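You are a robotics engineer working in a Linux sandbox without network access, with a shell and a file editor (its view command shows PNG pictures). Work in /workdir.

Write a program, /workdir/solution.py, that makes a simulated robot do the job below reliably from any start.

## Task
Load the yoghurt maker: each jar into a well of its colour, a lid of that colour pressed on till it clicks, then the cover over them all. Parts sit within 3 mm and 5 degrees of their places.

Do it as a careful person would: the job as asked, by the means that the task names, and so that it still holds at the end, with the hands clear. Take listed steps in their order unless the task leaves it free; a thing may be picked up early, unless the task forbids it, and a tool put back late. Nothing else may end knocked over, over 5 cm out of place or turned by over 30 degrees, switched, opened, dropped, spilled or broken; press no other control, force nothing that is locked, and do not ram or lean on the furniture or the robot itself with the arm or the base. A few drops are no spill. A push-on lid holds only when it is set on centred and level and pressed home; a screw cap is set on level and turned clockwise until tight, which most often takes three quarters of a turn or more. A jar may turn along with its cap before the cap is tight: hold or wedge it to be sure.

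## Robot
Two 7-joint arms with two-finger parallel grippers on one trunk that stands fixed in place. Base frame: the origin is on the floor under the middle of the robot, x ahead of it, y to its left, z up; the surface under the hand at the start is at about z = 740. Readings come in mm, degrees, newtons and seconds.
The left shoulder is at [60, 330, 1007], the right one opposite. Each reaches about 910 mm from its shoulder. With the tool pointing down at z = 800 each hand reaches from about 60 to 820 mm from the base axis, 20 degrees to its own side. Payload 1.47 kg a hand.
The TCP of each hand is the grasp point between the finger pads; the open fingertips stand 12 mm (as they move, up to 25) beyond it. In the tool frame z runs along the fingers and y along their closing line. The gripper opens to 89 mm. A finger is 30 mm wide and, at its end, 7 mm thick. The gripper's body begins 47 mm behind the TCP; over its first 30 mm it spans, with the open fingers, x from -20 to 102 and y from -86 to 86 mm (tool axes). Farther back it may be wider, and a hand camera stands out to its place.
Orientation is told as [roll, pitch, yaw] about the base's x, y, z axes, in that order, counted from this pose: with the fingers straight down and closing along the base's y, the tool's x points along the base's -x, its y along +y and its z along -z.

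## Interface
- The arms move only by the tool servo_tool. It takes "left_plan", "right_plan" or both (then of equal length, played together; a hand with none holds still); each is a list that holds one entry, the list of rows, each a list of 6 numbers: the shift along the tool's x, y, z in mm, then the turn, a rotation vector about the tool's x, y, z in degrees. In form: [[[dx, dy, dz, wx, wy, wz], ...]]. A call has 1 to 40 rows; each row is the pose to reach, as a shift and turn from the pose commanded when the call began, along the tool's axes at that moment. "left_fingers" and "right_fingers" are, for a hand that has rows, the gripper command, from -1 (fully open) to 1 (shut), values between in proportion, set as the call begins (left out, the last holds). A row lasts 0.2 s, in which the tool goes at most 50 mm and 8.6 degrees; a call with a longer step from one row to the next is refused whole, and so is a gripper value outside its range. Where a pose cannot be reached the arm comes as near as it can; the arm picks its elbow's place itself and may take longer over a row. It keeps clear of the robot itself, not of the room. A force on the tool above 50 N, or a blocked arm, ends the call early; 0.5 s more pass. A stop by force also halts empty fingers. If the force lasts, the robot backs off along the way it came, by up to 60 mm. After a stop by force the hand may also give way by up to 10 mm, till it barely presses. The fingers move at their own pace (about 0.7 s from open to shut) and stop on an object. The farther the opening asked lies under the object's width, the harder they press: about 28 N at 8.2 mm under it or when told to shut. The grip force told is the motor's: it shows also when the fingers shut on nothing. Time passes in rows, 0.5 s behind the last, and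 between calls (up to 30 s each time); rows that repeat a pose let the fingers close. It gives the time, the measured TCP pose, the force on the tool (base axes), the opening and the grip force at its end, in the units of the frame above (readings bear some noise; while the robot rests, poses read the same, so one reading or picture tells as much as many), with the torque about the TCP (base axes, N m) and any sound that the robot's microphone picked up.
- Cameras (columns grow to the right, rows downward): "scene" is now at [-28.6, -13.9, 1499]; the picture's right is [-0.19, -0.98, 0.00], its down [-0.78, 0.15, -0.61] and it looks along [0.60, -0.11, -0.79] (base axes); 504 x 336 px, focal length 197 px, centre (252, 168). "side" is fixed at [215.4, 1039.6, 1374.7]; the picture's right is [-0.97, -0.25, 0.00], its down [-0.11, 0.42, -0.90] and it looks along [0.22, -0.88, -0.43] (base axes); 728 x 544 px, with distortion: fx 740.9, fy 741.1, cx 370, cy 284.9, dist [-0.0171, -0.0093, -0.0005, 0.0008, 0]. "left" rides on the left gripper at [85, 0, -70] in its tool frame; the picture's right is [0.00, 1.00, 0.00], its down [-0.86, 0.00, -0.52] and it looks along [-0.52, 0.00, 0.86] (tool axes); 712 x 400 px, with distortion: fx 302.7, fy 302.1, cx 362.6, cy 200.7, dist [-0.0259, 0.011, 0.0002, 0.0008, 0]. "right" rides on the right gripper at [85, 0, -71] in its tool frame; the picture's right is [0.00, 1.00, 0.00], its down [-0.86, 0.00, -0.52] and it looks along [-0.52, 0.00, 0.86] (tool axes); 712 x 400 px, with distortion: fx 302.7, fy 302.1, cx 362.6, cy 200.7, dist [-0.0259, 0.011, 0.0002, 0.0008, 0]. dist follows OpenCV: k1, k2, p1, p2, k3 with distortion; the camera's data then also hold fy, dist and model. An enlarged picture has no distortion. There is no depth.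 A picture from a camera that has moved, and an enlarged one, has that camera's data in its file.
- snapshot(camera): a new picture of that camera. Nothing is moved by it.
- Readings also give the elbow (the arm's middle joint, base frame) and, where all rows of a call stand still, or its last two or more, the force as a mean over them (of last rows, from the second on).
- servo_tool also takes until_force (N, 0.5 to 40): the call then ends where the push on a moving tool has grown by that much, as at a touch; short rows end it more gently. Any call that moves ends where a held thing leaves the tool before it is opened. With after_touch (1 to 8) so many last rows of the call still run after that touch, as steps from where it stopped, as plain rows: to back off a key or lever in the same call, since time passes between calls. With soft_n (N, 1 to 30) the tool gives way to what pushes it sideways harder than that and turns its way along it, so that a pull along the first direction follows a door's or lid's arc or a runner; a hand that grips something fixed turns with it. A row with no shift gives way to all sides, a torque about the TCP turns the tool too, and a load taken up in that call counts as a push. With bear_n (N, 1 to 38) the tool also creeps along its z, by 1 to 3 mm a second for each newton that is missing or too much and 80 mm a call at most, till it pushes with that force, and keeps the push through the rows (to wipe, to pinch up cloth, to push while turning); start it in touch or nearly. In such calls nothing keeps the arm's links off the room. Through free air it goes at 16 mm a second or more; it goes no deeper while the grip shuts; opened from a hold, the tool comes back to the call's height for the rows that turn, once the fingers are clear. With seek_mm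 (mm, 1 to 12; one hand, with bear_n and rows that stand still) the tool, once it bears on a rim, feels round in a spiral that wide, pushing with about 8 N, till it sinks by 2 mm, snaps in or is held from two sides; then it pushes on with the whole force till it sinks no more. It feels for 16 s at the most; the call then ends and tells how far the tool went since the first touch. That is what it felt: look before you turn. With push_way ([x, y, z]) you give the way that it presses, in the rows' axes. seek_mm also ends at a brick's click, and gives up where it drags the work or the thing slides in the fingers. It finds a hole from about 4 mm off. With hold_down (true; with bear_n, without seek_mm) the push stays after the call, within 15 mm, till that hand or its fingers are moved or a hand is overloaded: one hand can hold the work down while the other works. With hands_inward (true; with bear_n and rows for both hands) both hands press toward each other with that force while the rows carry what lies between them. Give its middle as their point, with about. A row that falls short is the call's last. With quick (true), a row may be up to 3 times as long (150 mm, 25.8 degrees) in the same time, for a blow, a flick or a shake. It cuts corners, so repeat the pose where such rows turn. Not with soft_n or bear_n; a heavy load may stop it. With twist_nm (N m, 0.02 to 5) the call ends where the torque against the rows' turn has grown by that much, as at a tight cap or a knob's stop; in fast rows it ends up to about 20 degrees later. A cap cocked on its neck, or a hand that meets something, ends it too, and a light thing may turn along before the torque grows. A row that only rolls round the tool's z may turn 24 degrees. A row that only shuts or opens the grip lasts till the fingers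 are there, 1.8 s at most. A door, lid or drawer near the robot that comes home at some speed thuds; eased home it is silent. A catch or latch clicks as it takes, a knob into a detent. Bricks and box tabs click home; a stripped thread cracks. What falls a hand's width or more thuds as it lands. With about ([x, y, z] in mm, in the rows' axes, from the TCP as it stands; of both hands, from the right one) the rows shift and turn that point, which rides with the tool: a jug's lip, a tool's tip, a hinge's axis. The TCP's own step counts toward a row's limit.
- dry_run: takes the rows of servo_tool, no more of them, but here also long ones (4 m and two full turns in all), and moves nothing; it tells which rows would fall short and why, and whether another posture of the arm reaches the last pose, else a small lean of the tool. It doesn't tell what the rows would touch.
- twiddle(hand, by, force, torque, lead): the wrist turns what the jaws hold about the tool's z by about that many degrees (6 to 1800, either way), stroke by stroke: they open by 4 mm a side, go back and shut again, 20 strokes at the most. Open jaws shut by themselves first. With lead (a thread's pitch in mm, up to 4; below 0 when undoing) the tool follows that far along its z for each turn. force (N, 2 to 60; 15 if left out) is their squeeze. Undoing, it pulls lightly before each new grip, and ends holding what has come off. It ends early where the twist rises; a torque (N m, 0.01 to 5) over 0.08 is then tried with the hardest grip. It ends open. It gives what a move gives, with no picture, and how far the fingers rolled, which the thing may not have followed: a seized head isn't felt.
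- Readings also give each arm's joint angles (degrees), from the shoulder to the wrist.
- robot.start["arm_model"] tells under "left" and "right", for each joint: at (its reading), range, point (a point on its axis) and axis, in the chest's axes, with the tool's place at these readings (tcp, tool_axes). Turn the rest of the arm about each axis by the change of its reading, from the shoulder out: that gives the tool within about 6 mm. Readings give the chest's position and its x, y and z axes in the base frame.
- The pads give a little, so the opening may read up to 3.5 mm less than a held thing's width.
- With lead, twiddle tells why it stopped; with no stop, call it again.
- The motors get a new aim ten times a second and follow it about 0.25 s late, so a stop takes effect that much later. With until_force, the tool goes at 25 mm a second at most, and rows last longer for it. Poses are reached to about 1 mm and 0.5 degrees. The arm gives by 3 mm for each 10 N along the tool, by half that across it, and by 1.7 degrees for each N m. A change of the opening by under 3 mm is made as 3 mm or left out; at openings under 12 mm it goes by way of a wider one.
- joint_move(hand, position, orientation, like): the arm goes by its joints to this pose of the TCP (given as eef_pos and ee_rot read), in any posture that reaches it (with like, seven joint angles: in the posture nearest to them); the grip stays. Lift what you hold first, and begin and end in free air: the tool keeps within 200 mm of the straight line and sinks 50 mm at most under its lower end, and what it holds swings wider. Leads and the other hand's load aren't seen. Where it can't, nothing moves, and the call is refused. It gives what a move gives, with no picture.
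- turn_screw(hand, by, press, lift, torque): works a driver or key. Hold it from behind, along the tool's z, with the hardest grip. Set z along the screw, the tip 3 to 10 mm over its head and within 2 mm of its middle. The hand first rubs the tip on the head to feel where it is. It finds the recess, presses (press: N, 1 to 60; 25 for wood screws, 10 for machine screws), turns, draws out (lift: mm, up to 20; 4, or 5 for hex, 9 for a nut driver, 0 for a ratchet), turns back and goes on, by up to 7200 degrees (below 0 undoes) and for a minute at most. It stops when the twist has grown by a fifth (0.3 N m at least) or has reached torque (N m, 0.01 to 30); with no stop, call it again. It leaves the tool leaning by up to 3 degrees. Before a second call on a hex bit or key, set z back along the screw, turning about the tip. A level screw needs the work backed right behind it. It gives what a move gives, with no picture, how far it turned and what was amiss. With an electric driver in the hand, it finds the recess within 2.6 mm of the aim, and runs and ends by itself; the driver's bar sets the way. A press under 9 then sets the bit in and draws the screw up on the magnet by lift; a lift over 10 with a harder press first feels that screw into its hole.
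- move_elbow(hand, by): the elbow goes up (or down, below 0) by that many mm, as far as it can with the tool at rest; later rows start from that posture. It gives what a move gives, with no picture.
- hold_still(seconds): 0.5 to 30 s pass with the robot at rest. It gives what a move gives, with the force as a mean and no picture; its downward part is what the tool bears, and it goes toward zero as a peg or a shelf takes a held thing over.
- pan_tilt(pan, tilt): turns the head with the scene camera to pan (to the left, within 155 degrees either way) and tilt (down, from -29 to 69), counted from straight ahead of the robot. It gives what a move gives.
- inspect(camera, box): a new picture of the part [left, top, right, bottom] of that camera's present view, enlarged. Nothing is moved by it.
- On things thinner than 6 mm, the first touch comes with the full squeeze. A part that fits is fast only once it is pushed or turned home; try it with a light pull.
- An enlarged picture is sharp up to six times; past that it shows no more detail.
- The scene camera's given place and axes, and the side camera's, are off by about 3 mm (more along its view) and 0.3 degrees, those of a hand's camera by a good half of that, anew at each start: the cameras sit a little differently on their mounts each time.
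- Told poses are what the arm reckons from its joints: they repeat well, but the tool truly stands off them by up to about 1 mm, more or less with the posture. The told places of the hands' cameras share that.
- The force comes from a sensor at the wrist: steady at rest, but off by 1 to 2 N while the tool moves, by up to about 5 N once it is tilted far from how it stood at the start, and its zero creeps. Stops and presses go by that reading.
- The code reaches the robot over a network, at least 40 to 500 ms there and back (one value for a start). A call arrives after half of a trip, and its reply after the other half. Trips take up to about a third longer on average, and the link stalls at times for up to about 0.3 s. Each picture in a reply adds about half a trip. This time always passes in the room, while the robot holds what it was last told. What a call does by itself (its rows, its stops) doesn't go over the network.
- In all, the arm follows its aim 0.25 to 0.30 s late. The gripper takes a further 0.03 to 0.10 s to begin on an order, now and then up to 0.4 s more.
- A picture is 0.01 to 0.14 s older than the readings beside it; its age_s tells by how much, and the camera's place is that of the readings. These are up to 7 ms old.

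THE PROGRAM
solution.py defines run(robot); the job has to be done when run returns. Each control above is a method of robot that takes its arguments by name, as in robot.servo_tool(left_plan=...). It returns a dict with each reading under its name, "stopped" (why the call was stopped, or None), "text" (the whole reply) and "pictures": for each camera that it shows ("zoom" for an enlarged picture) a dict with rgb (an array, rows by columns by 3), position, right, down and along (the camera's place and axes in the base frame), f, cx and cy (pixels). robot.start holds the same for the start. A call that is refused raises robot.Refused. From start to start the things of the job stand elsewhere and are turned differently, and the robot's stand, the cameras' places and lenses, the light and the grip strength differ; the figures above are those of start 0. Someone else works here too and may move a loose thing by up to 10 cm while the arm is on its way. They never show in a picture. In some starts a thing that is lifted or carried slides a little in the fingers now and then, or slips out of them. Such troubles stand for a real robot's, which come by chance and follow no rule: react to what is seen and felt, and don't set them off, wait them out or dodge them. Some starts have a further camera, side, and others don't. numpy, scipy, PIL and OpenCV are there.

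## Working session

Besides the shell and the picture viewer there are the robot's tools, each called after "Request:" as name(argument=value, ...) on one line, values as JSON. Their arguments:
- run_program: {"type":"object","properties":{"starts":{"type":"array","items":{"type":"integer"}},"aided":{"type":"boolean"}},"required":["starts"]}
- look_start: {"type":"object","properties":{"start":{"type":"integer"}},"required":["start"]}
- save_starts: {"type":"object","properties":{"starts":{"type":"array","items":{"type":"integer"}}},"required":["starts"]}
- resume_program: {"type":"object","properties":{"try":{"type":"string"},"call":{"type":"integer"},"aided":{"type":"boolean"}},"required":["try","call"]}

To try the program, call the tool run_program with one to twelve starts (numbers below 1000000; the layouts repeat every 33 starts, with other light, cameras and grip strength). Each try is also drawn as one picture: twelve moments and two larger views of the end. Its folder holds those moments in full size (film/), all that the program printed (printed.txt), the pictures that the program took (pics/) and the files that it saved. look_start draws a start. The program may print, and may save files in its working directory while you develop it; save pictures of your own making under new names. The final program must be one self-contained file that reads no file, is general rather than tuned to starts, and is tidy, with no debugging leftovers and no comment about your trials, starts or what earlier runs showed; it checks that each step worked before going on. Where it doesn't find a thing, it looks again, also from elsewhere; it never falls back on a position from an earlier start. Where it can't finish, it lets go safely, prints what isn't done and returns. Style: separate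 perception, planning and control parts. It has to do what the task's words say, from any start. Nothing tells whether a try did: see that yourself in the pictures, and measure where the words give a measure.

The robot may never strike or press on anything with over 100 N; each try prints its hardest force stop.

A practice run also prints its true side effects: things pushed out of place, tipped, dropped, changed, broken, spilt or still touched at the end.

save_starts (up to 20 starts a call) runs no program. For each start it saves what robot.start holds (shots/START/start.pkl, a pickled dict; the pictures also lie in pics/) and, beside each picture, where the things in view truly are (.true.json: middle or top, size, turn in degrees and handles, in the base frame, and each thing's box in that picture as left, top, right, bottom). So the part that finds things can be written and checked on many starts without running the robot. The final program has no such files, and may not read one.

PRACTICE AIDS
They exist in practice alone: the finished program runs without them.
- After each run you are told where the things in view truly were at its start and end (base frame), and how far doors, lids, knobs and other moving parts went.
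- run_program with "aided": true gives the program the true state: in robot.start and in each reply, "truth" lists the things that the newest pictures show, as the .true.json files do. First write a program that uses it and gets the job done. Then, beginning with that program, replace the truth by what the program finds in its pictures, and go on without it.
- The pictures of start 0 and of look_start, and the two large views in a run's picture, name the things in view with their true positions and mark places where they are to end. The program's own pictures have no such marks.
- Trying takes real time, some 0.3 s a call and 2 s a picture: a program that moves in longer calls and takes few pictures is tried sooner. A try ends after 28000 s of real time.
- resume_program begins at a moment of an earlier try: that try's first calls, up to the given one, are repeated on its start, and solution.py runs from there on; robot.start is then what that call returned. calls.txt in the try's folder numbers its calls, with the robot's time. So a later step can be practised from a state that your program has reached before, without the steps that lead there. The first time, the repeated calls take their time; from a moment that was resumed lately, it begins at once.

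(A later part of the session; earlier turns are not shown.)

```bash
cd /workdir && cat src/0_model.py src/3b_job.py
```

```text
"""Load the yoghurt maker: jars into the wells of their colour, lids on, cover over all.

The file has four parts: the model of the parts and the hand, perception (pictures to
positions), planning (positions to grasps and routes) and control (moves and their checks).
Lengths are in mm, angles in degrees, forces in N, all in the robot's base frame.
"""
import contextlib
import copy
import functools
import itertools
import re
from collections import Counter
from dataclasses import dataclass, field

import cv2
import numpy as np
from scipy import ndimage
from scipy.spatial import ConvexHull
from scipy.spatial.transform import Rotation

# ======================================================================================
# Model: the parts, the hand and what is known of the table
# ======================================================================================

UP = np.array([0.0, 0.0, 1.0])
SIDES = ("left", "right")
COLOURS = ("red", "yellow", "blue")
NOMINAL_TABLE_Z = 740.0

# Heights count from a part's own underside.
JAR_R, JAR_H = 26.0, 64.0
MOUTH_R = 21.4
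LABEL_R, LABEL_LOW, LABEL_HIGH = 26.05, 18.05, 41.95
YOGHURT_R, YOGHURT_LOW, YOGHURT_H = 23.3, 3.0, 49.85
LID_R, LID_H, HOLLOW_R = 27.8, 14.7, 23.5
LID_SEAT = 53.3                      # a closed lid's underside over its jar's underside
COVER_R, COVER_H = 115.0, 87.0
KNOB_R, KNOB_H, KNOB_BEVEL = 16.0, 112.0, 3.0
MAKER_R, LEDGE_H = 118.0, 30.0       # the cover stands on the ledge
DECK_R, DECK_H = 110.0, 38.0         # the jars stand on the deck
WELLS, WELL_CIRCLE_R = 7, 75.0
RIM_INNER_R, RIM_OUTER_R, RIM_H, RIM_BEVEL = 26.9, 30.8, 50.2, 2.1

RADIUS = {"jar": JAR_R, "lid": LID_R, "cover": COVER_R}
HEIGHT = {"jar": JAR_H, "lid": LID_H, "cover": KNOB_H}
GRIP_WIDTH = {"jar": 2 * JAR_R, "lid": 2 * LID_R, "cover": 2 * KNOB_R}
APPROACH_GAP = {"jar": 13.0, "lid": 13.0, "cover": 20.0}   # opening beyond the grip width
RELEASE_GAP = 8.0

FULL_OPENING = 88.8
FINGER_HALF_WIDTH, FINGER_CORNER_R = 16.3, 4.0


def level(angle):
    """Horizontal unit vector(s) at that angle from the x axis."""
    a = np.radians(angle)
    return np.stack([np.cos(a), np.sin(a), np.zeros_like(a)], axis=-1)


def unit(v):
    return v / (np.linalg.norm(v, axis=-1, keepdims=True) + 1e-12)


def flat_distance(a, b):
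    return np.linalg.norm(np.asarray(a)[..., :2] - np.asarray(b)[..., :2], axis=-1)


def wrapped(angle):
    return (angle + 180) % 360 - 180


def bearing(vector):
    return np.degrees(np.arctan2(vector[1], vector[0]))


def attitude(heading, tilt):
    """Tool axes (as columns) with a level closing line.

    The camera's side of the hand faces `heading`; the fingers lean that way by `tilt`.
    """
    heading, tilt = np.broadcast_arrays(np.asarray(heading, float), np.radians(tilt))
    ahead, cos, sin = level(heading), np.cos(tilt)[..., None], np.sin(tilt)[..., None]
    x, z = cos * ahead + sin * UP, sin * ahead - cos * UP
    return np.stack([x, np.cross(z, x), z], axis=-1)


def fingertip(opening):
    """How far the fingertips stand beyond the TCP: the linkage extends them as they shut."""
    across = 35.47 - (FULL_OPENING - opening) / 2
    return np.sqrt(55.0 ** 2 - across ** 2) - 29.95


def finger_boxes(opening):
    """The fingers and their linkage as boxes (low corner, high corner) in the tool frame."""
    pad, tip = opening / 2, fingertip(opening)
    parts = [(FINGER_HALF_WIDTH, pad, pad + 7, tip - 42, tip),
             (8.5, pad + 7, pad + 13, tip - 42, tip - 10),
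             (18.0, pad - 3, pad + 21, tip - 56, tip - 42),
             (15.0, pad + 21, pad + 32, tip - 70, tip - 49),
             (15.0, pad + 32, pad + 42, tip - 78, tip - 59)]
    boxes = []
    for half, inner, outer, back, front in parts:
        boxes.append(((-half, inner, back), (half, outer, front)))
        boxes.append(((-half, -outer, back), (half, -inner, front)))
    return np.array(boxes)


@dataclass(eq=False)
class Part:
    """A jar, a lid or the cover. `base` is the middle of its underside, `up` leads to its top.
    A lid has the same outer shape either way up, so an `upturned` one is told by that flag alone."""
    kind: str
    colour: str
    base: np.ndarray
    up: np.ndarray = field(default_factory=UP.copy)
    upturned: bool = False
    times_staged: int = 0
    setbacks: int = 0

    def __str__(self):
        return f"{self.colour} {self.kind}".strip()

    @staticmethod
    def resting(kind, colour, spot, up):
        """The part as it rests over that spot of the table: upright or lying."""
        centre = spot + (RADIUS[kind] if abs(up[2]) < 0.5 else HEIGHT[kind] / 2) * UP
        return Part(kind, colour, centre - HEIGHT[kind] / 2 * up, up)

    @property
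    def upright(self):
        return self.up[2] > 0.5

    @property
    def lying(self):
        return abs(self.up[2]) < 0.5

    @property
    def centre(self):
        return self.base + HEIGHT[self.kind] / 2 * self.up

    @property
    def spot(self):
        """The middle of its footprint."""
        return self.centre - (RADIUS[self.kind] if self.lying else HEIGHT[self.kind] / 2) * UP

    @property
    def axes(self):
        return Rotation.align_vectors(self.up, UP)[0].as_matrix()

    def columns(self):
        """Upright cylinders (x, y, radius, bottom, top) that enclose it."""
        (x, y, z), radius, height = self.spot, RADIUS[self.kind], HEIGHT[self.kind]
        if self.kind == "cover":
            return [(x, y, COVER_R, z, z + COVER_H), (x, y, KNOB_R, z, z + KNOB_H)]
        if self.lying:
            return [(x, y, np.hypot(radius, height / 2), z, z + 2 * radius)]
        return [(x, y, radius, z, z + height)]


@dataclass(eq=False)
class Seat:
    """A place in the maker for one part; `well` is None for the cover's."""
    kind: str
    colour: str
    well: int
    filled: bool = False
    offset: np.ndarray = field(default_factory=lambda: np.zeros(3))   # play in the well

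    def __str__(self):
        return self.kind if self.well is None else f"{self.colour} {self.kind} of well {self.well}"


@dataclass
class Grip:
    """A part in the fingers: its base is at `offset` in the tool frame, and it stands upright
    when the hand has that `tilt`. A jar held `by_ends` lies instead, with its top toward the
    tool's y (1) or away from it (-1)."""
    part: Part
    offset: np.ndarray
    tilt: float
    by_ends: int = 0

    @property
    def width(self):
        return JAR_H if self.by_ends else GRIP_WIDTH[self.part.kind]

    @property
    def axes(self):
        """The part's axes in the tool frame."""
        return attitude(0, self.tilt).T @ Rotation.from_euler("x", 90 * self.by_ends, degrees=True).as_matrix()

    def pose(self, spot, heading, lean=0.0):
        """The hand's pose(s) [x, y, z, heading, tilt] with the part resting on that spot; a
        lean of 90 lays it with its top toward the heading, one of -90 away from it."""
        kind, (heading, tilt) = self.part.kind, np.broadcast_arrays(heading, self.tilt - lean)
        centre = spot + (RADIUS[kind] if lean or self.by_ends else HEIGHT[kind] / 2) * UP
        position = centre - attitude(heading, tilt) @ (self.offset + HEIGHT[kind] / 2 * self.axes[:, 2])
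        return np.concatenate([position, heading[..., None], tilt[..., None]], axis=-1)


class Maker:
    def __init__(self, base, yaw, colours):
        self.base, self.yaw, self.colours = np.array(base, float), yaw, list(colours)
        self.seats = {kind: [Seat(kind, c, i) for i, c in enumerate(colours)]
                      for kind in ("jar", "lid")}
        self.seats["cover"] = [Seat("cover", "", None)]

    @property
    def axes(self):
        return Rotation.from_euler("z", self.yaw, degrees=True).as_matrix()

    def well(self, index):
        """The middle of a well's floor."""
        return self.base + WELL_CIRCLE_R * level(self.yaw + index * 360 / WELLS) + DECK_H * UP

    def place(self, seat):
        """Where the underside of the part in that seat belongs."""
        if seat.kind == "cover":
            return self.base + LEDGE_H * UP
        jar = self.well(seat.well) + self.seats["jar"][seat.well].offset
        return jar if seat.kind == "jar" else jar + LID_SEAT * UP

    def part_in(self, seat):
        return Part(seat.kind, seat.colour, self.place(seat))

    def vacant(self, kind):
        """Seats of that kind that can take a part now."""
        return [s for s in self.seats[kind] if not s.filled
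                and (kind != "lid" or self.seats["jar"][s.well].filled)]

    def wanted(self):
        """How many parts of each (kind, colour) it has yet to get."""
        return Counter((s.kind, s.colour) for seats in self.seats.values() for s in seats if not s.filled)

    def contents(self):
        return [self.part_in(s) for seats in self.seats.values() for s in seats if s.filled]

    def columns(self):
        x, y, z = self.base
        return [(x, y, MAKER_R, z, z + LEDGE_H), (x, y, DECK_R, z, z + RIM_H)]


@dataclass
class World:
    maker: Maker
    loose: list                      # parts that still lie about
    room: object = None              # the obstacles that aren't part of the job
    known_table: list = field(default_factory=list)   # spots where parts were seen standing

    @property
    def table_z(self):
        return self.maker.base[2]

    def on_table(self, spot):
        return spot[2] < self.table_z + 10

    def columns(self, without=()):
        parts = [p for p in self.loose if p not in without] + self.maker.contents()
        return np.array(self.maker.columns() + [c for p in parts for c in p.columns()])

    def missing(self):
        """(kind, colour) of the parts that are neither in the maker nor known to lie about."""
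        return list((self.maker.wanted() - Counter((p.kind, p.colour) for p in self.loose)).elements())

    def count_in(self, part, seat):
        self.loose.remove(part)
        seat.filled = True

    def count_seated(self):
        """Count in the jars and the cover that sit in a seat of theirs; a lid has yet to click."""
        for seat in self.maker.vacant("jar") + self.maker.vacant("cover"):
            for part in self.loose:
                fits = (part.kind, part.colour) == (seat.kind, seat.colour)
                if fits and np.linalg.norm(part.base - self.maker.place(seat)) < 3:
                    self.count_in(part, seat)
                    break

    def take_over(self, earlier):
        """Keep what an earlier look at the table has taught."""
        self.known_table = [self.maker.base] + [part.spot for part in self.loose]
        if earlier:
            self.room = earlier.room
            self.known_table += earlier.known_table
            for part, old in itertools.product(self.loose, earlier.loose):
                if part.kind == old.kind and flat_distance(part.spot, old.spot) < 20:
                    part.upturned, part.times_staged, part.setbacks = old.upturned, old.times_staged, old.setbacks


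class Room:
    """Heights of the furniture and other things round the job, and distances from them."""

    def __init__(self, corner, cell, heights, table_z):
        self.cell = cell
        self.origin = np.array([*corner, table_z])
        levels = table_z + cell * np.arange(int(450 / cell))
        free = levels > heights[..., None]
        self.distance = (ndimage.distance_transform_edt(free).astype(np.float32) * cell
                         if not free.all() else np.full(free.shape, 1e3, np.float32))

    def clearance(self, points):
        index = np.moveaxis((points - self.origin) / self.cell, -1, 0)
        return ndimage.map_coordinates(self.distance, index, order=1, mode="nearest")


# Viewpoints (x, y, tilt) for looking the table over; neighbours of one tilt make stereo pairs.
SURVEY_HEIGHT = 1075.0
SURVEY = {"left": [(620, 300, 40), (620, 190, 40), (620, 10, 40), (520, 10, 20), (520, 190, 20), (520, 300, 20)],
          "right": [(620, -450, 40), (620, -330, 40), (620, -190, 40), (520, -190, 20), (520, -430, 20)]}
SURVEY_SHIFTS = [(0, 0, 0), (50, -55, 15), (-45, 60, 30)]      # to look again from elsewhere

HOVER = {"jar": 50.0, "lid": 40.0, "cover": 42.0}              # over the grasp, for a closer look
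# Heights of a part's underside over its seat: from where on it has to be in line, and how
# high it may come to rest and still be in.
ENTRY = {"jar": RIM_H - DECK_H, "lid": JAR_H - LID_SEAT, "cover": DECK_H - LEDGE_H}
SEATED = {"jar": 4.0, "lid": 4.5, "cover": 4.0}
IN_LINE = {"jar": 0.7, "lid": 0.5, "cover": 1.0}
SEATING_FORCE = {"jar": 9.0, "lid": 9.0, "cover": 7.0}
NUDGES = [(0, 0, 0), (0, 0, 0), (1.2, 0, 0), (-1.2, 0, 0), (0, 1.2, 0), (0, -1.2, 0)]   # for each go at a seat
TOUCH_FORCE, MAX_PRESS = 6.0, 43.0
MAX_FRUITLESS = 7                    # rounds in a row that seat nothing
MAX_REHEARSALS = 12                  # plans tried for one transfer


class Job:
    def __init__(self, robot):
        self.arms = {side: Arm(robot, side) for side in SIDES}
        self.planner = Planner({side: arm.reach for side, arm in self.arms.items()})
        self.world = None

    # ---- The whole job ----

    def do(self):
        """Load the maker as far as that can be done; after a setback, look the table over anew."""
        fruitless = 0
        while self.undone() and fruitless < MAX_FRUITLESS:
            left_to_do = self.undone()
            try:
                self.clear_hands()
                self.survey()
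                if fruitless == MAX_FRUITLESS - 2:       # a jar is not to be had: close the others
                    self.fill("lid")
                for kind in ("jar", "lid", "cover"):
                    self.fill(kind)
            except Setback as setback:
                print(f"Setback: {setback}")
            fruitless = fruitless + 1 if self.undone() == left_to_do else 0

    def fill(self, kind):
        """Seat all parts of one kind."""
        while self.world.maker.vacant(kind):
            transfer = self.next_transfer(kind)
            arm, part = self.arms[transfer.side], transfer.grip.part
            try:
                self.pick(arm, transfer.grip, transfer.source)
                if transfer.seat:
                    self.seat(arm, transfer.seat, transfer.target.heading)
                elif part.upturned and transfer.target.lean:
                    self.turn_over(arm, transfer.target)
                else:
                    was_lying = part.lying
                    self.set_down(arm, transfer.target)
                    part.times_staged = 0 if was_lying and part.upright else part.times_staged + 1
            except Setback:
                part.setbacks += 1
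                raise

    def next_transfer(self, kind):
        """The planner's best transfer that the arm can make; the other hand is parked for it."""
        for _ in range(MAX_REHEARSALS):
            transfer = self.planner.next_transfer(self.world, kind)
            if not transfer:
                for arm in self.arms.values():
                    arm.reach.barred.clear()
                break
            for arm in self.arms.values():
                if arm.side != transfer.side or arm.shoulder_turn > WOUND_AT_WORK:
                    self.park(arm)
            if self.rehearse(transfer):
                return transfer
        raise Setback(f"no {kind} for the places left is in sight and in reach")

    def rehearse(self, transfer):
        """Whether the arm gets through the whole transfer; an end that it misses is ruled out."""
        arm, grip = self.arms[transfer.side], transfer.grip
        opening, way = grip.width + APPROACH_GAP[grip.part.kind], [arm.pose]
        for placing, held in ((transfer.source, None), (transfer.target, grip)):
            routes = self.planner.routes(self.world, arm.side, way[-1], placing.pose(grip), opening, held)
            way = next((way + route for route in routes if arm.can_follow(way[1:] + route)), None)
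            if not way:
                arm.reach.barred.append(placing.pose(grip))
                return False
        return True

    def withdraw(self):
        """Empty both hands and take them out of the way, whatever has gone before."""
        for arm in self.arms.values():
            for step in (self.put_back, self.lower_and_let_go):
                if arm.grip:
                    with contextlib.suppress(Setback):
                        step(arm)
            for _ in range(3):
                with contextlib.suppress(Setback):
                    self.park(arm)

    def undone(self):
        if not self.world:
            return ["the yoghurt maker was not found"]
        return [f"the {seat} is not in place" for seats in self.world.maker.seats.values()
                for seat in seats if not seat.filled]

    # ---- Getting about ----

    def travel(self, arm, goal, opening=None):
        """Take the hand, with what it holds, over everything to the goal."""
        routes = self.planner.routes(self.world, arm.side, arm.pose, goal, max(opening or 0, arm.opening), arm.grip)
        route = next(filter(arm.can_follow, routes), None)
        if not route:
            raise OutOfReach(f"the {arm.side} hand has no free way")
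        if np.linalg.norm(route[0] - arm.pose) > 1:
            arm.move(route[:1], GENTLE if arm.grip else BRISK)
        arm.move(route[1:], GENTLE if arm.grip else BRISK, opening)

    def approach(self, arm, grip, placing, height, opening=None):
        """Travel to that height over a placing; if the arm can't manage it, rule it out."""
        try:
            self.travel(arm, placing.pose(grip, height), opening)
        except OutOfReach:
            arm.reach.barred.append(placing.pose(grip))
            raise

    def park(self, arm):
        """Take the empty hand to its place of rest, high up and out of the other's way."""
        if np.linalg.norm(arm.pose - arm.rest) > 5:
            route = [raised(arm.pose, max(SURVEY_HEIGHT - 100 - arm.pose[2], 0)), arm.rest]
            if self.world:
                route = next(self.planner.routes(self.world, arm.side, arm.pose, arm.rest, arm.opening), route)
            arm.move(route, BRISK)
        if arm.shoulder_turn > WOUND_AT_REST:
            arm.unwind()

    def clear_hands(self):
        """Set down whatever is held and take both hands out of the way."""
        for arm in self.arms.values():
            if arm.grip:
                self.put_back(arm)
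        for arm in self.arms.values():
            self.park(arm)

    # ---- Looking the table over ----

    def look_round(self, shift):
        """Views from above the table, and the pairs of them that suit stereo."""
        views, pairs = [], []
        for side, viewpoints in SURVEY.items():
            arm, pictures = self.arms[side], []
            for x, y, tilt in viewpoints:
                arm.move([np.array([*np.add((x, y, SURVEY_HEIGHT), shift), 0, tilt])], BRISK, FULL_OPENING)
                pictures.append(arm.picture())
            self.park(arm)
            if not self.world:
                arm.camera.calibrate(pictures)
            own = [View(picture, arm.camera, FULL_OPENING) for picture in pictures]
            pairs += [(own[i], own[i + 1]) for i in range(len(own) - 1) if viewpoints[i][2] == viewpoints[i + 1][2]]
            views += own
        return views, pairs

    def survey(self):
        """Find the maker, the loose parts and the room; look from elsewhere for what is missing."""
        views, pairs, world = [], [], None
        for shift in SURVEY_SHIFTS:
            more_views, more_pairs = self.look_round(shift)
            views, pairs = views + more_views, pairs + more_pairs
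            maker = find_maker(views, self.world and self.world.maker)
            if maker:
                world = World(maker, find_parts(views, maker))
                world.count_seated()
                if not world.missing():
                    break
        if not world:
            raise Setback("the yoghurt maker is not in sight")
        world.take_over(self.world)
        world.room = world.room or map_room(pairs, world)
        self.world = world

    # ---- Taking and setting down ----

    def locate(self, arm, part):
        """Bring the places of the part and of its neighbours up to date from a closer look."""
        view = arm.look()
        for other in self.world.loose:
            if other is not part and other.kind != "cover" and flat_distance(other.base, part.base) < 130:
                refit_part(view, other, self.world.columns(without=[other]))
        if not refit_part(view, part, self.world.columns(without=[part])):
            raise Setback(f"the {part} is no longer where it was")
        if part.kind == "lid" and shows_hollow(view, part) != part.upturned:
            part.upturned = not part.upturned
            raise Setback(f"the {part} lies the other way up")

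    def pick(self, arm, grip, source):
        """Take a part; the hand stays low over where it lay."""
        part = grip.part
        self.approach(arm, grip, source, HOVER[part.kind], grip.width + APPROACH_GAP[part.kind])
        self.locate(arm, part)
        source = source.following(grip)
        arm.move([source.pose(grip, HOVER[part.kind] - 4)], CAREFUL)
        if arm.feel(source.pose(grip), CAREFUL, TOUCH_FORCE) and arm.position[2] > source.pose(grip, 3)[2]:
            arm.reach.barred.append(source.pose(grip))
            arm.rise(20)
            raise Setback(f"something is in the fingers' way to the {part}")
        self.take_hold(arm, grip, source)

    def take_hold(self, arm, grip, source):
        """Shut the fingers on the part between them."""
        arm.stand_still(SHUT)
        if abs(arm.opening - grip.width) > 4:
            arm.stand_still(grip.width + APPROACH_GAP[grip.part.kind])
            raise Setback(f"the fingers did not close on the {grip.part}")
        arm.grip, arm.source = grip, source
        self.check_grip(arm)

    def check_grip(self, arm):
        """See where the held part sits now, as it may slide or swing; returns the view."""
        view = arm.look()
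        if not arm.grip.by_ends:
            refit_grip(view, arm.grip)
        return view

    def release(self, arm):
        """Let go and rise clear of the part."""
        kind = arm.grip.part.kind
        arm.let_go()
        arm.rise(12)
        arm.rise(HOVER[kind] - 12, GENTLE)

    def touch_down(self, arm, placing):
        """Bring the held part to rest on the table, without letting go."""
        grip, part = arm.grip, arm.grip.part
        self.approach(arm, grip, placing, HOVER[part.kind])
        self.check_grip(arm)
        if not arm.feel(placing.pose(grip, 5), CAREFUL, TOUCH_FORCE):
            arm.feel(placing.pose(grip, -10), CREEP, TOUCH_FORCE)
        if arm.position[2] > placing.pose(grip, 7)[2]:
            arm.rise(15)
            raise Setback(f"something is in the way of setting the {part} down")

    def set_down(self, arm, placing):
        """Leave the held part on the table."""
        grip, part = arm.grip, arm.grip.part
        self.touch_down(arm, placing)
        rested = Part.resting(part.kind, part.colour, placing.spot, placing.up(grip))
        part.base, part.up = rested.base, rested.up
        self.release(arm)

    def turn_over(self, arm, on_edge):
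        """Stand the held lid on its edge, swing the open fingers back round it, and lay it down from there."""
        lid, flat = arm.grip.part, Placing(on_edge.spot, on_edge.heading)
        anew = upright_grip(lid, arm.pose[4] - 90)
        self.touch_down(arm, on_edge)
        arm.let_go()
        arm.move([anew.pose(flat.spot, flat.heading, -90)], GENTLE)
        self.take_hold(arm, anew, flat)
        lid.upturned = False
        self.set_down(arm, flat)

    def put_back(self, arm):
        """Set the held part down where it came from, or else on some free spot."""
        places = self.planner.resting_places(self.world, arm.side, arm.grip, arm.source.lean)
        if self.world.on_table(arm.source.spot):
            places.insert(0, arm.source)
        for placing in places:
            try:
                return self.set_down(arm, placing)
            except Setback:
                if not arm.grip:
                    raise
        raise Setback(f"there is no place to set the {arm.grip.part} down")

    def lower_and_let_go(self, arm):
        """The last resort: rest the held part on whatever is under it."""
        arm.feel(raised(arm.pose, self.world.table_z - arm.pose[2]), CAREFUL, TOUCH_FORCE)
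        self.release(arm)

    # ---- Seating ----

    def sight(self, arm, seat):
        """See the held part and its seat in one picture, so that errors common to both cancel."""
        view, grip, maker = self.check_grip(arm), arm.grip, self.world.maker
        held = [] if seat.kind == "cover" else Part(seat.kind, seat.colour, view.from_tool(grip.offset)).columns()
        seen = refit_maker([view], maker, held + [p.columns()[0] for p in self.world.loose if p is not grip.part])
        if seat.kind == "lid":
            seen |= refit_jar([view], maker, maker.seats["jar"][seat.well], held)
        if not seen:
            raise Setback("the yoghurt maker is no longer where it was")
        return maker.place(seat)

    def line_up(self, arm, seat, heading, nudge):
        """Bring the held part in line just over its seat; returns the placing that seats it."""
        for _ in range(4):
            placing = Placing(self.sight(arm, seat) + nudge, heading)
            goal = placing.pose(arm.grip, ENTRY[seat.kind] + 4)
            error = goal - arm.pose
            if np.hypot(*error[:2]) < IN_LINE[seat.kind] and abs(error[4]) < 1.5:
                break
            arm.move([goal], CREEP)
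        return placing

    def seat(self, arm, seat, heading):
        """Carry the held part to its seat, put it in and see that it sits there."""
        grip, maker, kind = arm.grip, self.world.maker, seat.kind
        top = max(column[4] for column in maker.columns() + [p.columns()[0] for p in maker.contents()])
        clear = top + 18 - maker.place(seat)[2]
        self.approach(arm, grip, Placing(maker.place(seat), heading), clear)
        placing = Placing(self.sight(arm, seat), heading)
        arm.move([placing.pose(grip, clear - 4)], CAREFUL)
        if arm.feel(placing.pose(grip, ENTRY[kind] + 5), CAREFUL, TOUCH_FORCE):
            arm.rise(15)
            raise Setback(f"something is in the way to the place of the {seat}")
        arm.clicked = False
        for nudge in NUDGES:
            placing = self.line_up(arm, seat, heading, nudge)
            touched = arm.feel(placing.pose(grip, -10), CREEP, SEATING_FORCE[kind])
            tilt = grip.tilt
            view = self.check_grip(arm)
            height = view.from_tool(grip.offset)[2] - placing.spot[2]
            if touched and height < SEATED[kind] and abs(grip.tilt - tilt) < 4:
                break
            arm.move([raised(arm.pose, ENTRY[kind] + 6 - min(height, ENTRY[kind]))], CAREFUL)
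        else:
            raise Setback(f"the {seat} does not go in")
        grip.part.base, grip.part.up = maker.place(seat), UP
        self.release(arm)
        self.confirm(arm, grip.part, seat)
        if kind == "lid":
            self.press_home(arm, grip.part)
        self.world.count_in(grip.part, seat)

    def confirm(self, arm, part, seat):
        """See that the part, now let go, rests in its seat."""
        view, maker = arm.look(), self.world.maker
        refit_maker([view], maker, [] if part.kind == "cover" else part.columns())
        part.base = maker.place(seat)
        others = [p.columns()[0] for p in maker.contents()] if part.kind != "cover" else []
        seen = refit_part(view, part, others, "in well")
        error = part.base - maker.place(seat)
        if not (seen and np.hypot(*error[:2]) < 3 and abs(error[2]) < SEATED[part.kind]):
            raise Setback(f"the {seat} is not seen in its place")

    def press_home(self, arm, lid):
        """Push the lid down at its middle with the shut fingertips till it clicks."""
        if not arm.clicked:
            touching = pressing_pose(lid.base + LID_H * UP, *arm.pose[3:])
            arm.stand_still(SHUT)
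            arm.move([raised(touching, 9)], CAREFUL)
            if arm.feel(raised(touching, -8), CREEP, TOUCH_FORCE):
                arm.press(MAX_PRESS, 45)
            arm.rise(25)
        if not arm.clicked:
            raise Setback(f"the {lid} did not click")


def run(robot):
    job = Job(robot)
    try:
        job.do()
    except Exception as error:       # whatever it is, the hands have to end empty and clear
        print(f"Stopped: {error!r}")
    job.withdraw()
    for line in job.undone():
        print(f"Not done: {line}")
```

```bash
cd /workdir && cat src/2_planning.py src/3a_arm.py
```

```text
# ======================================================================================
# Planning: which part next, with which hand, held how, and along which way
# A pose is [x, y, z, heading, tilt] of the TCP, see attitude().
# ======================================================================================

TILTS = np.arange(-15.0, 56.0, 5.0)            # for taking upright parts
TURNS = np.arange(-110.0, 111.0, 5.0)          # headings, counted from the arm's own direction
HAND_TILTS = np.arange(-35.0, 66.0, 5.0)       # all that keep the hand's body off the table
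LYING_WAYS = np.arange(0.0, 360.0, 15.0)       # that a lying jar's mouth may face
LYING_HOLDS = [(0, 90, 0), (180, -90, 0), (90, 0, 1), (-90, 0, -1)]   # heading from that way, lean, by_ends
SWING_TILTS = (55.0, 60.0)                     # from which the hand can swing a quarter turn over a lid
WRIST_TURN = 140.0                             # as far as the wrist turns either way
MAX_TILT = {"jar": 55.0, "lid": 40.0, "cover": 45.0}
MAX_SEATING_TILT = {"jar": 30.0, "lid": 35.0, "cover": 45.0}
LIFT = {"jar": 85.0, "lid": 45.0, "cover": 120.0}   # rise over a spot that must be in reach
NO_WAY = 1000.0
STAGING_COST = 9.0
WRIST_R = 50.0
MOVED_BY = 100.0                               # how far someone may have moved a thing unseen


class Reach:
    """An arm's reach, from the lengths in the robot's own arm model."""

    def __init__(self, model, chest):
        points = np.array(model["point"])
        self.shoulder = points[0] + chest
        self.upper_arm, self.forearm = np.linalg.norm(points[[3, 4]] - points[[0, 3]], axis=1)
        to_tcp = np.array(model["tcp"]) - points[4]
        self.tool = abs(to_tcp @ model["axis"][6])
        self.offset = np.sqrt(to_tcp @ to_tcp - self.tool ** 2)
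        self.barred = []             # poses that the arm turned out not to manage

    def wrist(self, tcp, axes):
        z = axes[..., 2]
        out = tcp - self.tool * z - self.shoulder
        across = out - (out * z).sum(-1, keepdims=True) * z
        return self.shoulder + out - self.offset * unit(across)

    def spare(self, tcp, axes):
        """How much farther the arm could stretch."""
        return self.upper_arm + self.forearm - np.linalg.norm(self.wrist(tcp, axes) - self.shoulder, axis=-1)

    def bend(self, tcp, axes):
        """The sines of the wrist's bend downward and sideways, added, with the elbow up.
        Well below 0 the wrist has to spin round, and runs into its ends."""
        out = self.wrist(tcp, axes) - self.shoulder
        span, ahead = np.linalg.norm(out, axis=-1, keepdims=True), unit(out * (1, 1, 0))
        cosine = (self.forearm ** 2 + span ** 2 - self.upper_arm ** 2) / (2 * self.forearm * span)
        slope = np.arcsin(out[..., 2:] / span) - np.arccos(np.clip(cosine, -1, 1))
        under, aside = np.sin(slope) * ahead - np.cos(slope) * UP, np.cross(UP, ahead)
        return (axes[..., 2] * under).sum(axis=-1) + abs((axes[..., 2] * aside).sum(axis=-1))

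    def direction(self, point):
        return bearing(point[:3] - self.shoulder)

    def allows(self, poses):
        allowed = np.ones(len(poses), bool)
        for pose in self.barred:
            allowed &= (flat_distance(poses, pose) > 15) | (abs(poses[:, 3:] - pose[3:]) > (13, 3)).any(axis=1)
        return allowed


def box_points(low, high, spacing):
    """Points on a box's faces."""
    axes = [np.linspace(a, b, int(np.ceil((b - a) / spacing)) + 1) for a, b in zip(low, high)]
    grid = np.stack(np.meshgrid(*axes), axis=-1).reshape(-1, 3)
    return grid[(np.isclose(grid, low) | np.isclose(grid, high)).any(axis=1)]


@functools.lru_cache(maxsize=None)
def hand_points(opening, spacing):
    """Points on the hand's surface, in the tool frame."""
    boxes = [*finger_boxes(opening),
             ((-20, -45, -77), (20, 45, -47)), ((-30, -opening / 2 - 30, -92), (30, opening / 2 + 30, -77)),
             ((-38, -52, -150), (38, 52, -92)), ((-56, -17, -125), (-30, 17, -77)),
             ((-38, -38, -285), (38, 38, -150))]
    points = [box_points(low, high, spacing if i < 4 else max(spacing, 7 if i < 11 else 13))
              for i, (low, high) in enumerate(boxes)]
    camera = box_points((-14, -14, -14), (14, 14, 14), 7)
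    points.append(Rotation.from_euler("y", -31, degrees=True).apply(camera) + (91.5, 0, -82))
    points.append(np.linspace((88, 0, -80), (38, 0, -111), 6))
    return np.vstack(points)


def upright_grip(part, tilt):
    """The grip on an upright part at that tilt: as deep as what lies under the fingers allows."""
    sin, cos = np.sin(np.radians(tilt)), np.cos(np.radians(tilt))
    along = float(np.clip(-tilt / 4.5, -8, 8))      # the part's axis crosses the fingertips here
    corner = (FINGER_HALF_WIDTH - FINGER_CORNER_R) * abs(sin) + along * sin + FINGER_CORNER_R * (1 - cos)
    height = {"jar": 29.0, "lid": 2.2 + corner, "cover": COVER_H + 3.0 + corner}[part.kind]
    return Grip(part, np.array([along - height * sin, 0, fingertip(GRIP_WIDTH[part.kind]) + height * cos]), tilt)


def middle_grip(jar, tilt, by_ends):
    """A grip on the jar's middle, for taking it while it lies."""
    grip = Grip(jar, np.zeros(3), tilt, by_ends)
    grip.offset = np.array([0, 0, fingertip(grip.width) - 9]) - JAR_H / 2 * grip.axes[:, 2]
    return grip


def pressing_pose(point, heading, tilt):
    """The pose in which the lowest part of the shut fingertips touches that point."""
    lower_side = -np.sign(tilt) if abs(tilt) > 2 else 0
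    corner = (lower_side * (FINGER_HALF_WIDTH - FINGER_CORNER_R), 0, fingertip(0) - FINGER_CORNER_R)
    return np.array([*(point + FINGER_CORNER_R * UP - attitude(heading, tilt) @ corner), heading, tilt])


def raised(pose, by):
    return pose + [0, 0, by, 0, 0]


def column_gaps(points, columns):
    """Distance of each point (rows) from each column (last axis); below 0 inside it."""
    out = np.hypot(points[..., 0, None] - columns[:, 0], points[..., 1, None] - columns[:, 1])
    out -= columns[:, 2]
    over = points[..., 2, None] - columns[:, 4]
    return np.where((out > 0) & (over > 0), np.hypot(out, over), np.maximum(out, over))


def penalty(value, least, ample, weight):
    """0 where the value is ample, `weight` where it is the least allowed, NO_WAY under that."""
    return np.where(value < least, NO_WAY, weight * np.clip((ample - value) / (ample - least), 0, 1) ** 2)


def cheapest(costs):
    return np.unravel_index(costs.argmin(), costs.shape)


class Stances:
    """The ways (grips by headings) for one hand to hold a part on one spot, with their costs.

    `fixed` columns are always in the way; `others` only when costs() is told so.
    """

    def __init__(self, reach, room, grips, spot, headings, fixed, others=(), lean=0.0, seating=False):
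        kind, turns = grips[0].part.kind, wrapped(np.array(headings) - reach.direction(spot))
        self.headings = reach.direction(spot) + turns
        others = np.reshape(others, (-1, 5))
        columns = np.vstack([others, fixed])
        gaps = np.full((len(grips), len(turns), len(columns)), 15.0)
        self.own = np.full(gaps.shape[:2], NO_WAY)
        opening = grips[0].width + (RELEASE_GAP if seating else APPROACH_GAP[kind])
        for i, grip in enumerate(grips):
            poses, tilt = grip.pose(spot, self.headings, lean), grip.tilt - lean
            axes, tcp = attitude(self.headings, tilt), poses[:, :3]
            spare = np.minimum(reach.spare(tcp, axes), reach.spare(tcp + LIFT[kind] * UP, axes) + 4)
            ok = np.flatnonzero((spare > 0) & (abs(turns) <= WRIST_TURN) & reach.allows(poses))
            if not len(ok) or not HAND_TILTS[0] <= tilt <= (MAX_SEATING_TILT[kind] if seating else HAND_TILTS[-1]):
                continue
            axes, tcp = axes[ok], tcp[ok]
            wrist = reach.wrist(tcp, axes)
            coarse = hand_points(opening, 12) @ axes.transpose(0, 2, 1) + tcp[:, None]
            space = np.minimum(room.clearance(coarse).min(axis=1), room.clearance(wrist) - WRIST_R)
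            self.own[i, ok] = (penalty(spare[ok], 10, 40, 4) + penalty(space, 5, 25, 12)
                               + penalty(reach.bend(tcp, axes), -0.25, 0.15, 6)
                               + (tilt / (25 if tilt > 0 else 10)) ** 2 + (turns[ok] / 80) ** 2)
            local = hand_points(opening, 4)
            height = tcp[0, 2] + local @ axes[0, 2]
            points = local @ axes.transpose(0, 2, 1) + tcp[:, None]
            for k, column in enumerate(columns):
                low = height < column[4] + 15
                extent = flat_distance(points[0, low], spot).max() if low.any() else -1e3
                gap = column_gaps(wrist, column[None])[:, 0] - WRIST_R
                if flat_distance(column, spot) < extent + column[2] + 15:
                    gap = np.minimum(gap, column_gaps(points[:, low], column[None]).min(axis=(1, 2)))
                gaps[i, ok, k] = np.minimum(gap, 15)
        self.gaps = gaps[..., :len(others)]
        self.fixed_gap = gaps[..., len(others):].min(axis=-1)

    def costs(self, present=()):
        gap = self.fixed_gap
        if np.any(present):
            gap = np.minimum(gap, self.gaps[..., present].min(axis=-1))
        return self.own + penalty(gap, 2.5, 10, 8)

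    def heading(self, grip_index, present=()):
        return self.headings[self.costs(present)[grip_index].argmin()]


@dataclass
class Placing:
    """Where a held part rests, and how: the arguments of Grip.pose()."""
    spot: np.ndarray
    heading: float
    lean: float = 0.0

    def pose(self, grip, height=0.0):
        return raised(grip.pose(self.spot, self.heading, self.lean), height)

    def up(self, grip):
        """The way from the part's underside to its top."""
        return attitude(*self.pose(grip)[3:]) @ grip.axes[:, 2]

    def following(self, grip):
        """This placing, moved to where the part is now known to be."""
        turned = wrapped(bearing(grip.part.up) - bearing(self.up(grip))) if grip.part.lying else 0
        return Placing(grip.part.spot, self.heading + turned, self.lean)


@dataclass
class Transfer:
    """One hand takes a part and sets it into `seat` or, with none, down to be taken anew."""
    side: str
    grip: Grip
    source: Placing
    target: Placing
    seat: Seat = None


class Planner:
    def __init__(self, reaches):
        self.reaches = reaches

    def upright_stances(self, world, part, spot, fixed, others=(), seating=False):
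        grips = [upright_grip(part, tilt) for tilt in TILTS[TILTS <= MAX_TILT[part.kind]]]
        return [Stances(reach, world.room, grips, spot, reach.direction(spot) + TURNS, fixed, others,
                        seating=seating) for reach in self.reaches.values()]

    def next_transfer(self, world, kind):
        """The next step toward seating all parts of that kind, or None."""
        wanted = {seat.colour for seat in world.maker.vacant(kind)}
        parts = [part for part in world.loose if part.kind == kind and part.colour in wanted]
        for part in parts:
            transfer = part.lying and self.righting(world, part) or part.upturned and self.turning_over(world, part)
            if transfer:
                return transfer
        ready = [part for part in parts if not part.lying and not part.upturned]
        return self.seating(world, ready, world.maker.vacant(kind))

    def seating(self, world, parts, seats):
        """The first step of the cheapest order in which to seat these parts, or None.

        Parts still lying about and parts already seated both hem the hand in, so the order
        matters; all orders are searched.
        """
        places = [world.maker.part_in(seat) for seat in seats]
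        fixed = world.columns(without=parts)
        others = [p.columns()[0] for p in parts + places]
        table = [self.upright_stances(world, p, p.spot, fixed, others, p in places) for p in parts + places]
        count = len(parts)

        @functools.lru_cache(maxsize=None)
        def by_tilt(index, present):
            return np.array([stances.costs(np.array(present)).min(axis=1) for stances in table[index]])

        def options(present):
            for i in np.flatnonzero(present[:count]):
                lifted = present[:i] + (False,) + present[i + 1:]
                staying = list(itertools.compress(parts, lifted))
                for j, place in enumerate(places, count):
                    blocked = any(flat_distance(p.base, place.base) < JAR_R for p in staying)
                    if not present[j] and not blocked and place.colour == parts[i].colour:
                        pick, put = by_tilt(i, lifted), by_tilt(j, lifted)
                        crowding = 0.1 * sum(present[:count])
                        staged = pick.min() + put.min() + crowding + STAGING_COST * (1 + 3 * parts[i].times_staged)
                        rest = remaining(lifted[:j] + (True,) + lifted[j + 1:])
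                        late = 2.0 * parts[i].setbacks * sum(lifted[:count])
                        for cost, direct in (((pick + put).min(), True), (staged, False)):
                            yield cost + rest + late, cost, i, j, lifted, direct

        @functools.lru_cache(maxsize=None)
        def remaining(present):
            return min((option[0] for option in options(present)), default=0.0)

        for _, cost, i, j, lifted, direct in sorted(options((True,) * count + (False,) * len(seats))):
            if cost >= NO_WAY:
                continue
            pick, put, mask = by_tilt(i, lifted), by_tilt(j, lifted), np.array(lifted)
            if direct:
                hand, t = cheapest(pick + put)
                target, seat = Placing(places[j - count].base, table[j][hand].heading(t, mask)), seats[j - count]
            else:
                hand, t, target = self.staging(world, parts[i], pick, lambda _, there: (there + put).min())
                seat = None
            if target:
                source = Placing(parts[i].spot, table[i][hand].heading(t, mask))
                return Transfer(SIDES[hand], upright_grip(parts[i], TILTS[t]), source, target, seat)
        return None

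    def staging(self, world, part, pick, onward):
        """Hand, tilt and placing that take a part to a spot from which it is easier to go on.

        `pick` holds the costs of taking it, by hand and tilt; onward(spot, such costs there) is
        the cost of what follows.
        """
        best_cost, best = NO_WAY, (None, None, None)
        for spot in self.free_spots(world, part):
            stances = self.upright_stances(world, part, spot, world.columns(without=[part]))
            there = np.array([each.costs().min(axis=1) for each in stances])
            cost = (pick + there).min() + onward(spot, there)
            if cost < best_cost:
                hand, t = cheapest(pick + there)
                best_cost, best = cost, (hand, t, Placing(spot, stances[hand].heading(t)))
        return best

    def righting(self, world, jar):
        """A transfer that stands a toppled jar up, or else lays it so that the next one can."""
        fixed, spots = world.columns(without=[jar]), self.free_spots(world, jar)
        ways, onward = [], NO_WAY        # the cost of standing it up, by spot and by the way that it lies
        for (side, reach), (turn, lean, by_ends) in itertools.product(self.reaches.items(), LYING_HOLDS):
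            grips = [middle_grip(jar, tilt + lean, by_ends) for tilt in HAND_TILTS]
            pick = Stances(reach, world.room, grips, jar.spot, [bearing(jar.up) + turn], fixed, lean=lean)
            if by_ends and pick.costs().min() >= NO_WAY:
                continue
            source, costs = Placing(jar.spot, pick.headings[0], lean), {}
            for put_lean in (0,) if by_ends else (0, lean):
                put = [Stances(reach, world.room, grips, spot, LYING_WAYS + turn, fixed, lean=put_lean)
                       for spot in spots]
                costs[put_lean] = np.reshape([each.costs() for each in put], (-1, len(grips), len(LYING_WAYS)))
                ways.append((side, grips, source, put, put_lean, costs[put_lean] + pick.costs()))
            if not by_ends:
                standing_up = costs[0].min(axis=(0, 2), initial=NO_WAY)[:, None]
                onward = np.minimum(onward, (costs[lean] + standing_up).min(axis=1, keepdims=True))
        best_cost, best = NO_WAY, None
        for side, grips, source, put, put_lean, costs in ways:
            if put_lean or grips[0].by_ends:
                costs = costs + onward + STAGING_COST * (1 + 3 * jar.times_staged + grips[0].by_ends ** 2)
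            if costs.min(initial=NO_WAY) < best_cost:
                spot, grip, way = cheapest(costs)
                target = Placing(spots[spot], put[spot].headings[way], put_lean)
                best_cost, best = costs.min(), Transfer(side, grips[grip], source, target)
        return best

    def turning_over(self, world, lid):
        """A transfer that stands an upturned lid on its edge, or else takes it where that can be done."""
        transfer = self.swing(world, lid, lid.spot)[1] if world.on_table(lid.spot) else None
        if transfer:
            return transfer
        stances = self.upright_stances(world, lid, lid.spot, world.columns(without=[lid]))
        pick = np.array([each.costs().min(axis=1) for each in stances])
        hand, t, target = self.staging(world, lid, pick, lambda spot, _: self.swing(world, lid, spot)[0])
        if not target:
            return None
        return Transfer(SIDES[hand], upright_grip(lid, TILTS[t]), Placing(lid.spot, stances[hand].heading(t)), target)

    def swing(self, world, lid, spot):
        """The cost of turning a lid over on that spot in two quarter turns, and the first of them."""
        fixed, best_cost, best = world.columns(without=[lid]), NO_WAY, None
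        first, second = ([upright_grip(lid, tilt - back) for tilt in SWING_TILTS] for back in (0, 90))
        for side, reach in self.reaches.items():
            headings = reach.direction(spot) + TURNS
            costs = sum(Stances(reach, world.room, grips, spot, headings, fixed, lean=lean).costs()
                        for grips, lean in ((first, 0), (first, 90), (second, -90), (second, 0)))
            if costs.min() < best_cost:
                grip, way = cheapest(costs)
                flat, on_edge = (Placing(spot, headings[way], lean) for lean in (0, 90))
                best_cost, best = costs.min(), Transfer(side, first[grip], flat, on_edge)
        return best_cost, best

    def resting_places(self, world, side, grip, lean):
        """Placings on the table for a part that is already held, the handiest first."""
        reach, fixed, found = self.reaches[side], world.columns(without=[grip.part]), []
        for spot in self.free_spots(world, grip.part):
            stances = Stances(reach, world.room, [grip], spot, reach.direction(spot) + TURNS, fixed, lean=lean)
            if stances.costs().min() < NO_WAY:
                found.append((stances.costs().min(), Placing(spot, stances.heading(0), lean)))
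        return [placing for _, placing in sorted(found, key=lambda each: each[0])]

    def free_spots(self, world, part, most=10):
        """Roomy spots among those where parts have stood, the handiest for both arms first."""
        known = np.array(world.known_table)[:, :2]
        grid = np.mgrid[known[:, 0].min():known[:, 0].max():10, known[:, 1].min():known[:, 1].max():10]
        grid = grid.reshape(2, -1).T
        faces = ConvexHull(known, qhull_options="QJ").equations
        grid = grid[(grid @ faces[:, :2].T + faces[:, 2] < 0).all(axis=1)]
        spots = np.column_stack([grid, np.full(len(grid), world.table_z)])
        space = column_gaps(spots, world.columns(without=[part])).min(axis=1) - part.columns()[0][2]
        far = np.max([flat_distance(spots, reach.shoulder) for reach in self.reaches.values()], axis=0)
        merit = np.minimum(space, 45) - 0.3 * np.maximum(far - 620, 0) - 0.02 * flat_distance(spots, part.base)
        chosen = []
        for index in np.argsort(-merit):
            if space[index] > 14 and all(flat_distance(spots[index], s) > 35 for s in chosen):
                chosen.append(spots[index])
                if len(chosen) == most:
                    break
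        return chosen

    def routes(self, world, side, start, goal, opening, grip=None):
        """Ways from start to goal that lead over everything: up, across and down; the safest first."""
        reach, points = self.reaches[side], hand_points(round(opening), 12)
        if grip:
            rim = RADIUS[grip.part.kind] * level(np.arange(0, 360, 10.0))
            rims = np.vstack([rim, rim + HEIGHT[grip.part.kind] * UP])
            points = np.vstack([points, grip.offset + rims @ grip.axes.T])
        columns = world.columns(without=[grip.part] if grip else [])
        for margin, pulled_in in ((MOVED_BY, 0), (0, 0), (0, 80)):
            for height in np.arange(min(start[2], goal[2]), world.table_z + 360, 8.0):
                first, last = raised(start, max(height - start[2], 0)), raised(goal, max(height - goal[2], 0))
                middle = (first + last) / 2
                middle[:3] -= pulled_in * level(reach.direction(middle))
                poses = np.vstack([np.linspace(first, middle, 14), np.linspace(middle, last, 14)])
                tcp, axes = poses[:, :3], attitude(poses[:, 3], poses[:, 4])
                cloud, spare = points @ axes.transpose(0, 2, 1) + tcp[:, None], reach.spare(tcp, axes)
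                over = min(column_gaps(cloud, columns + (0, 0, margin, 0, 0)).min(),
                           cloud[..., 2].min() - world.table_z)
                space = np.minimum(world.room.clearance(cloud).min(axis=1),
                                   world.room.clearance(reach.wrist(tcp, axes)) - WRIST_R)
                if (over > 16 and spare.min() > min(8, spare[0] - 1)
                        and space.min() > min(20, space[0] - 2, space[-1] - 2)):
                    yield [first, middle, last, goal] if pulled_in else [first, last, goal]
                    break


# ======================================================================================
# Control: moving the arms, and checking each step
# ======================================================================================

BRISK, GENTLE, CAREFUL, CREEP = (40.0, 7.5), (24.0, 5.5), (4.0, 2.0), (1.2, 1.0)   # mm, degrees a row
MAX_ROWS, MAX_TURN = 40, 120.0       # of one call
SETTLING_ROWS = 2
SHUT = 0.0
HOME_POSTURE = [0.0, -30.0, 0.0, 130.0, 0.0, 85.0, 0.0]    # elbow up, every joint far from its ends
WOUND_AT_REST, WOUND_AT_WORK = 30.0, 60.0    # turns of the shoulder at which an arm is unwound


class Setback(Exception):
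    """A step did not go as planned; the table has to be looked over again."""


class OutOfReach(Setback):
    """The arm does not get to the pose that it is sent to."""


class Arm:
    """One arm and its camera. Rows count from the commanded pose, so that is tracked (`aim`)."""

    def __init__(self, robot, side):
        self.robot, self.side = robot, side
        self.grip = self.source = None           # what it holds, and where it took that
        self.clicked = False
        self.reach = Reach(robot.start["arm_model"][side], np.array(robot.start["chest position"]))
        self.read(robot.start)
        self.camera = Camera(robot.start["pictures"][side], self.position, self.axes)
        self.aim = self.position, self.axes
        outward = 1 if side == "left" else -1
        self.heading = self.reach.direction(self.position) + outward * self.joints[6]
        self.rest = np.array([*(self.reach.shoulder + (300, 90 * outward, 70)), 0, 0])

    def call(self, control, **arguments):
        try:
            reply = getattr(self.robot, control)(**arguments)
        except self.robot.Refused as refusal:
            raise Setback(f"the robot refused a call: {refusal}") from refusal
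        self.clicked |= bool(re.search(r"heard.*(snap|click)", reply["text"]))
        return reply

    def read(self, reply):
        self.position = np.array(reply[f"{self.side}_eef_pos"], float)
        self.angles, self.joints = reply[f"{self.side}_ee_rot"], reply[f"{self.side}_joint angles"]
        self.axes = Rotation.from_euler("xyz", self.angles, degrees=True).as_matrix() @ np.diag([-1.0, 1.0, -1.0])
        self.force = np.array(reply[f"{self.side}_force"], float)
        self.opening = reply[f"{self.side}_opening"]

    @property
    def pose(self):
        """The commanded pose; its heading counts on past a half turn, as the wrist does."""
        position, (x, y, z) = self.aim[0], self.aim[1].T
        turned = wrapped(np.degrees(np.arctan2(y[0], -y[1])) - self.heading)
        return np.array([*position, self.heading + turned, np.degrees(np.arctan2(x[2], -z[2]))])

    @property
    def shoulder_turn(self):
        """How far the shoulder has drifted from the home posture."""
        return abs(self.joints[0] - HOME_POSTURE[0])

    def unwind(self):
        """Take up the home posture at the present pose, if the robot finds a way to it."""
        with contextlib.suppress(Setback):
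            self.read(self.call("joint_move", hand=self.side, position=self.position.tolist(),
                                orientation=list(self.angles), like=HOME_POSTURE))
            self.aim = self.position, self.axes

    def picture(self):
        return self.call("snapshot", camera=self.side)["pictures"][self.side]

    def look(self):
        """A view from here, with the arm at rest and free. Later moves count from its pose."""
        view = View(self.picture(), self.camera, self.opening)
        self.aim = view.tool_position, view.tool_axes
        return view

    def plan(self, poses):
        """The poses as the argument of a servo call."""
        position, axes = self.aim
        turns = Rotation.from_matrix(axes.T @ attitude(poses[:, 3], poses[:, 4])).as_rotvec(degrees=True)
        return {f"{self.side}_plan": [np.hstack([(poses[:, :3] - position) @ axes, turns]).tolist()]}

    def can_follow(self, poses):
        legs = zip([self.pose, *poses], poses)
        rows = np.vstack([np.linspace(start, end, 5)[1:] for start, end in legs])
        return "short" not in self.call("dry_run", **self.plan(rows))["text"]

    def calls(self, poses, pace):
        """The way through these poses, cut into rows and those into calls."""
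        last, rows = self.pose, []
        for pose in poses:
            steps = max(np.linalg.norm(pose[:3] - last[:3]) / pace[0],
                        np.linalg.norm(pose[3:] - last[3:]) / pace[1])
            if steps > 0.02 or not rows:
                rows += [*np.linspace(last, pose, int(steps) + 2)[1:], *[pose] * SETTLING_ROWS]
            last = pose
        start, call = self.pose, []
        for row in rows:
            if len(call) == MAX_ROWS or abs(row[3] - start[3]) > MAX_TURN:
                yield np.array(call)
                start, call = call[-1], []
            call.append(row)
        yield np.array(call)

    def send(self, poses, opening=None, **options):
        """One servo call; returns why it was stopped, or None."""
        if opening is not None:
            options[f"{self.side}_fingers"] = float(np.clip(1 - 2 * opening / FULL_OPENING, -1, 1))
        reply = self.call("servo_tool", **self.plan(poses), **options)
        self.read(reply)
        self.heading = poses[-1, 3]
        self.aim = (self.position, self.axes) if reply["stopped"] else (poses[-1, :3], attitude(*poses[-1, 3:]))
        if self.grip and self.opening < self.grip.width - 8:
            part, self.grip = self.grip.part, None
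            raise Setback(f"the {part} slipped out of the fingers")
        return reply["stopped"]

    def stand_still(self, opening=None):
        self.send(np.array([self.pose] * 4), opening)

    def let_go(self):
        """Open the fingers just clear of what they hold."""
        grip, self.grip = self.grip, None
        self.stand_still(grip.width + RELEASE_GAP)

    def lags(self):
        angle = Rotation.from_matrix(self.axes.T @ self.aim[1]).magnitude()
        return np.linalg.norm(self.position - self.aim[0]) > 4 or np.degrees(angle) > 2

    def follow(self, poses, pace, opening=None):
        for call in self.calls(poses, pace):
            stopped = self.send(call, opening)
            if stopped:
                raise Setback(f"the {self.side} arm was stopped: {stopped}")

    def move(self, poses, pace, opening=None):
        """Go through the poses, in free air, and make up for what a long way leaves off."""
        self.follow(poses, pace, opening)
        if self.lags():
            self.stand_still()
            self.aim = self.position, self.axes
            self.follow(poses[-1:], CAREFUL)
        if self.lags():
            self.aim = self.position, self.axes
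            raise OutOfReach(f"the {self.side} arm fell short of its goal")

    def rise(self, by, pace=CAREFUL, opening=None):
        self.move([raised(self.pose, by)], pace, opening)

    def feel(self, pose, pace, force):
        """Go toward the pose till something pushes back with that force; returns whether it did."""
        return any(self.send(call, until_force=force) for call in self.calls([pose], pace))

    def press(self, most, deepest):
        """From a touch, push down harder and harder till it clicks, then ease off again."""
        start = self.pose
        while not self.clicked and self.force[2] < most and start[2] - self.pose[2] < deepest:
            give = np.clip(0.5 * self.force[:2], -3, 3)       # the arm bends sideways under load
            if self.send(np.linspace(self.pose, self.pose + (*give, -3.5, 0, 0), 5)[1:]):
                break
        self.send(np.linspace(self.pose, start, 7)[1:])
```

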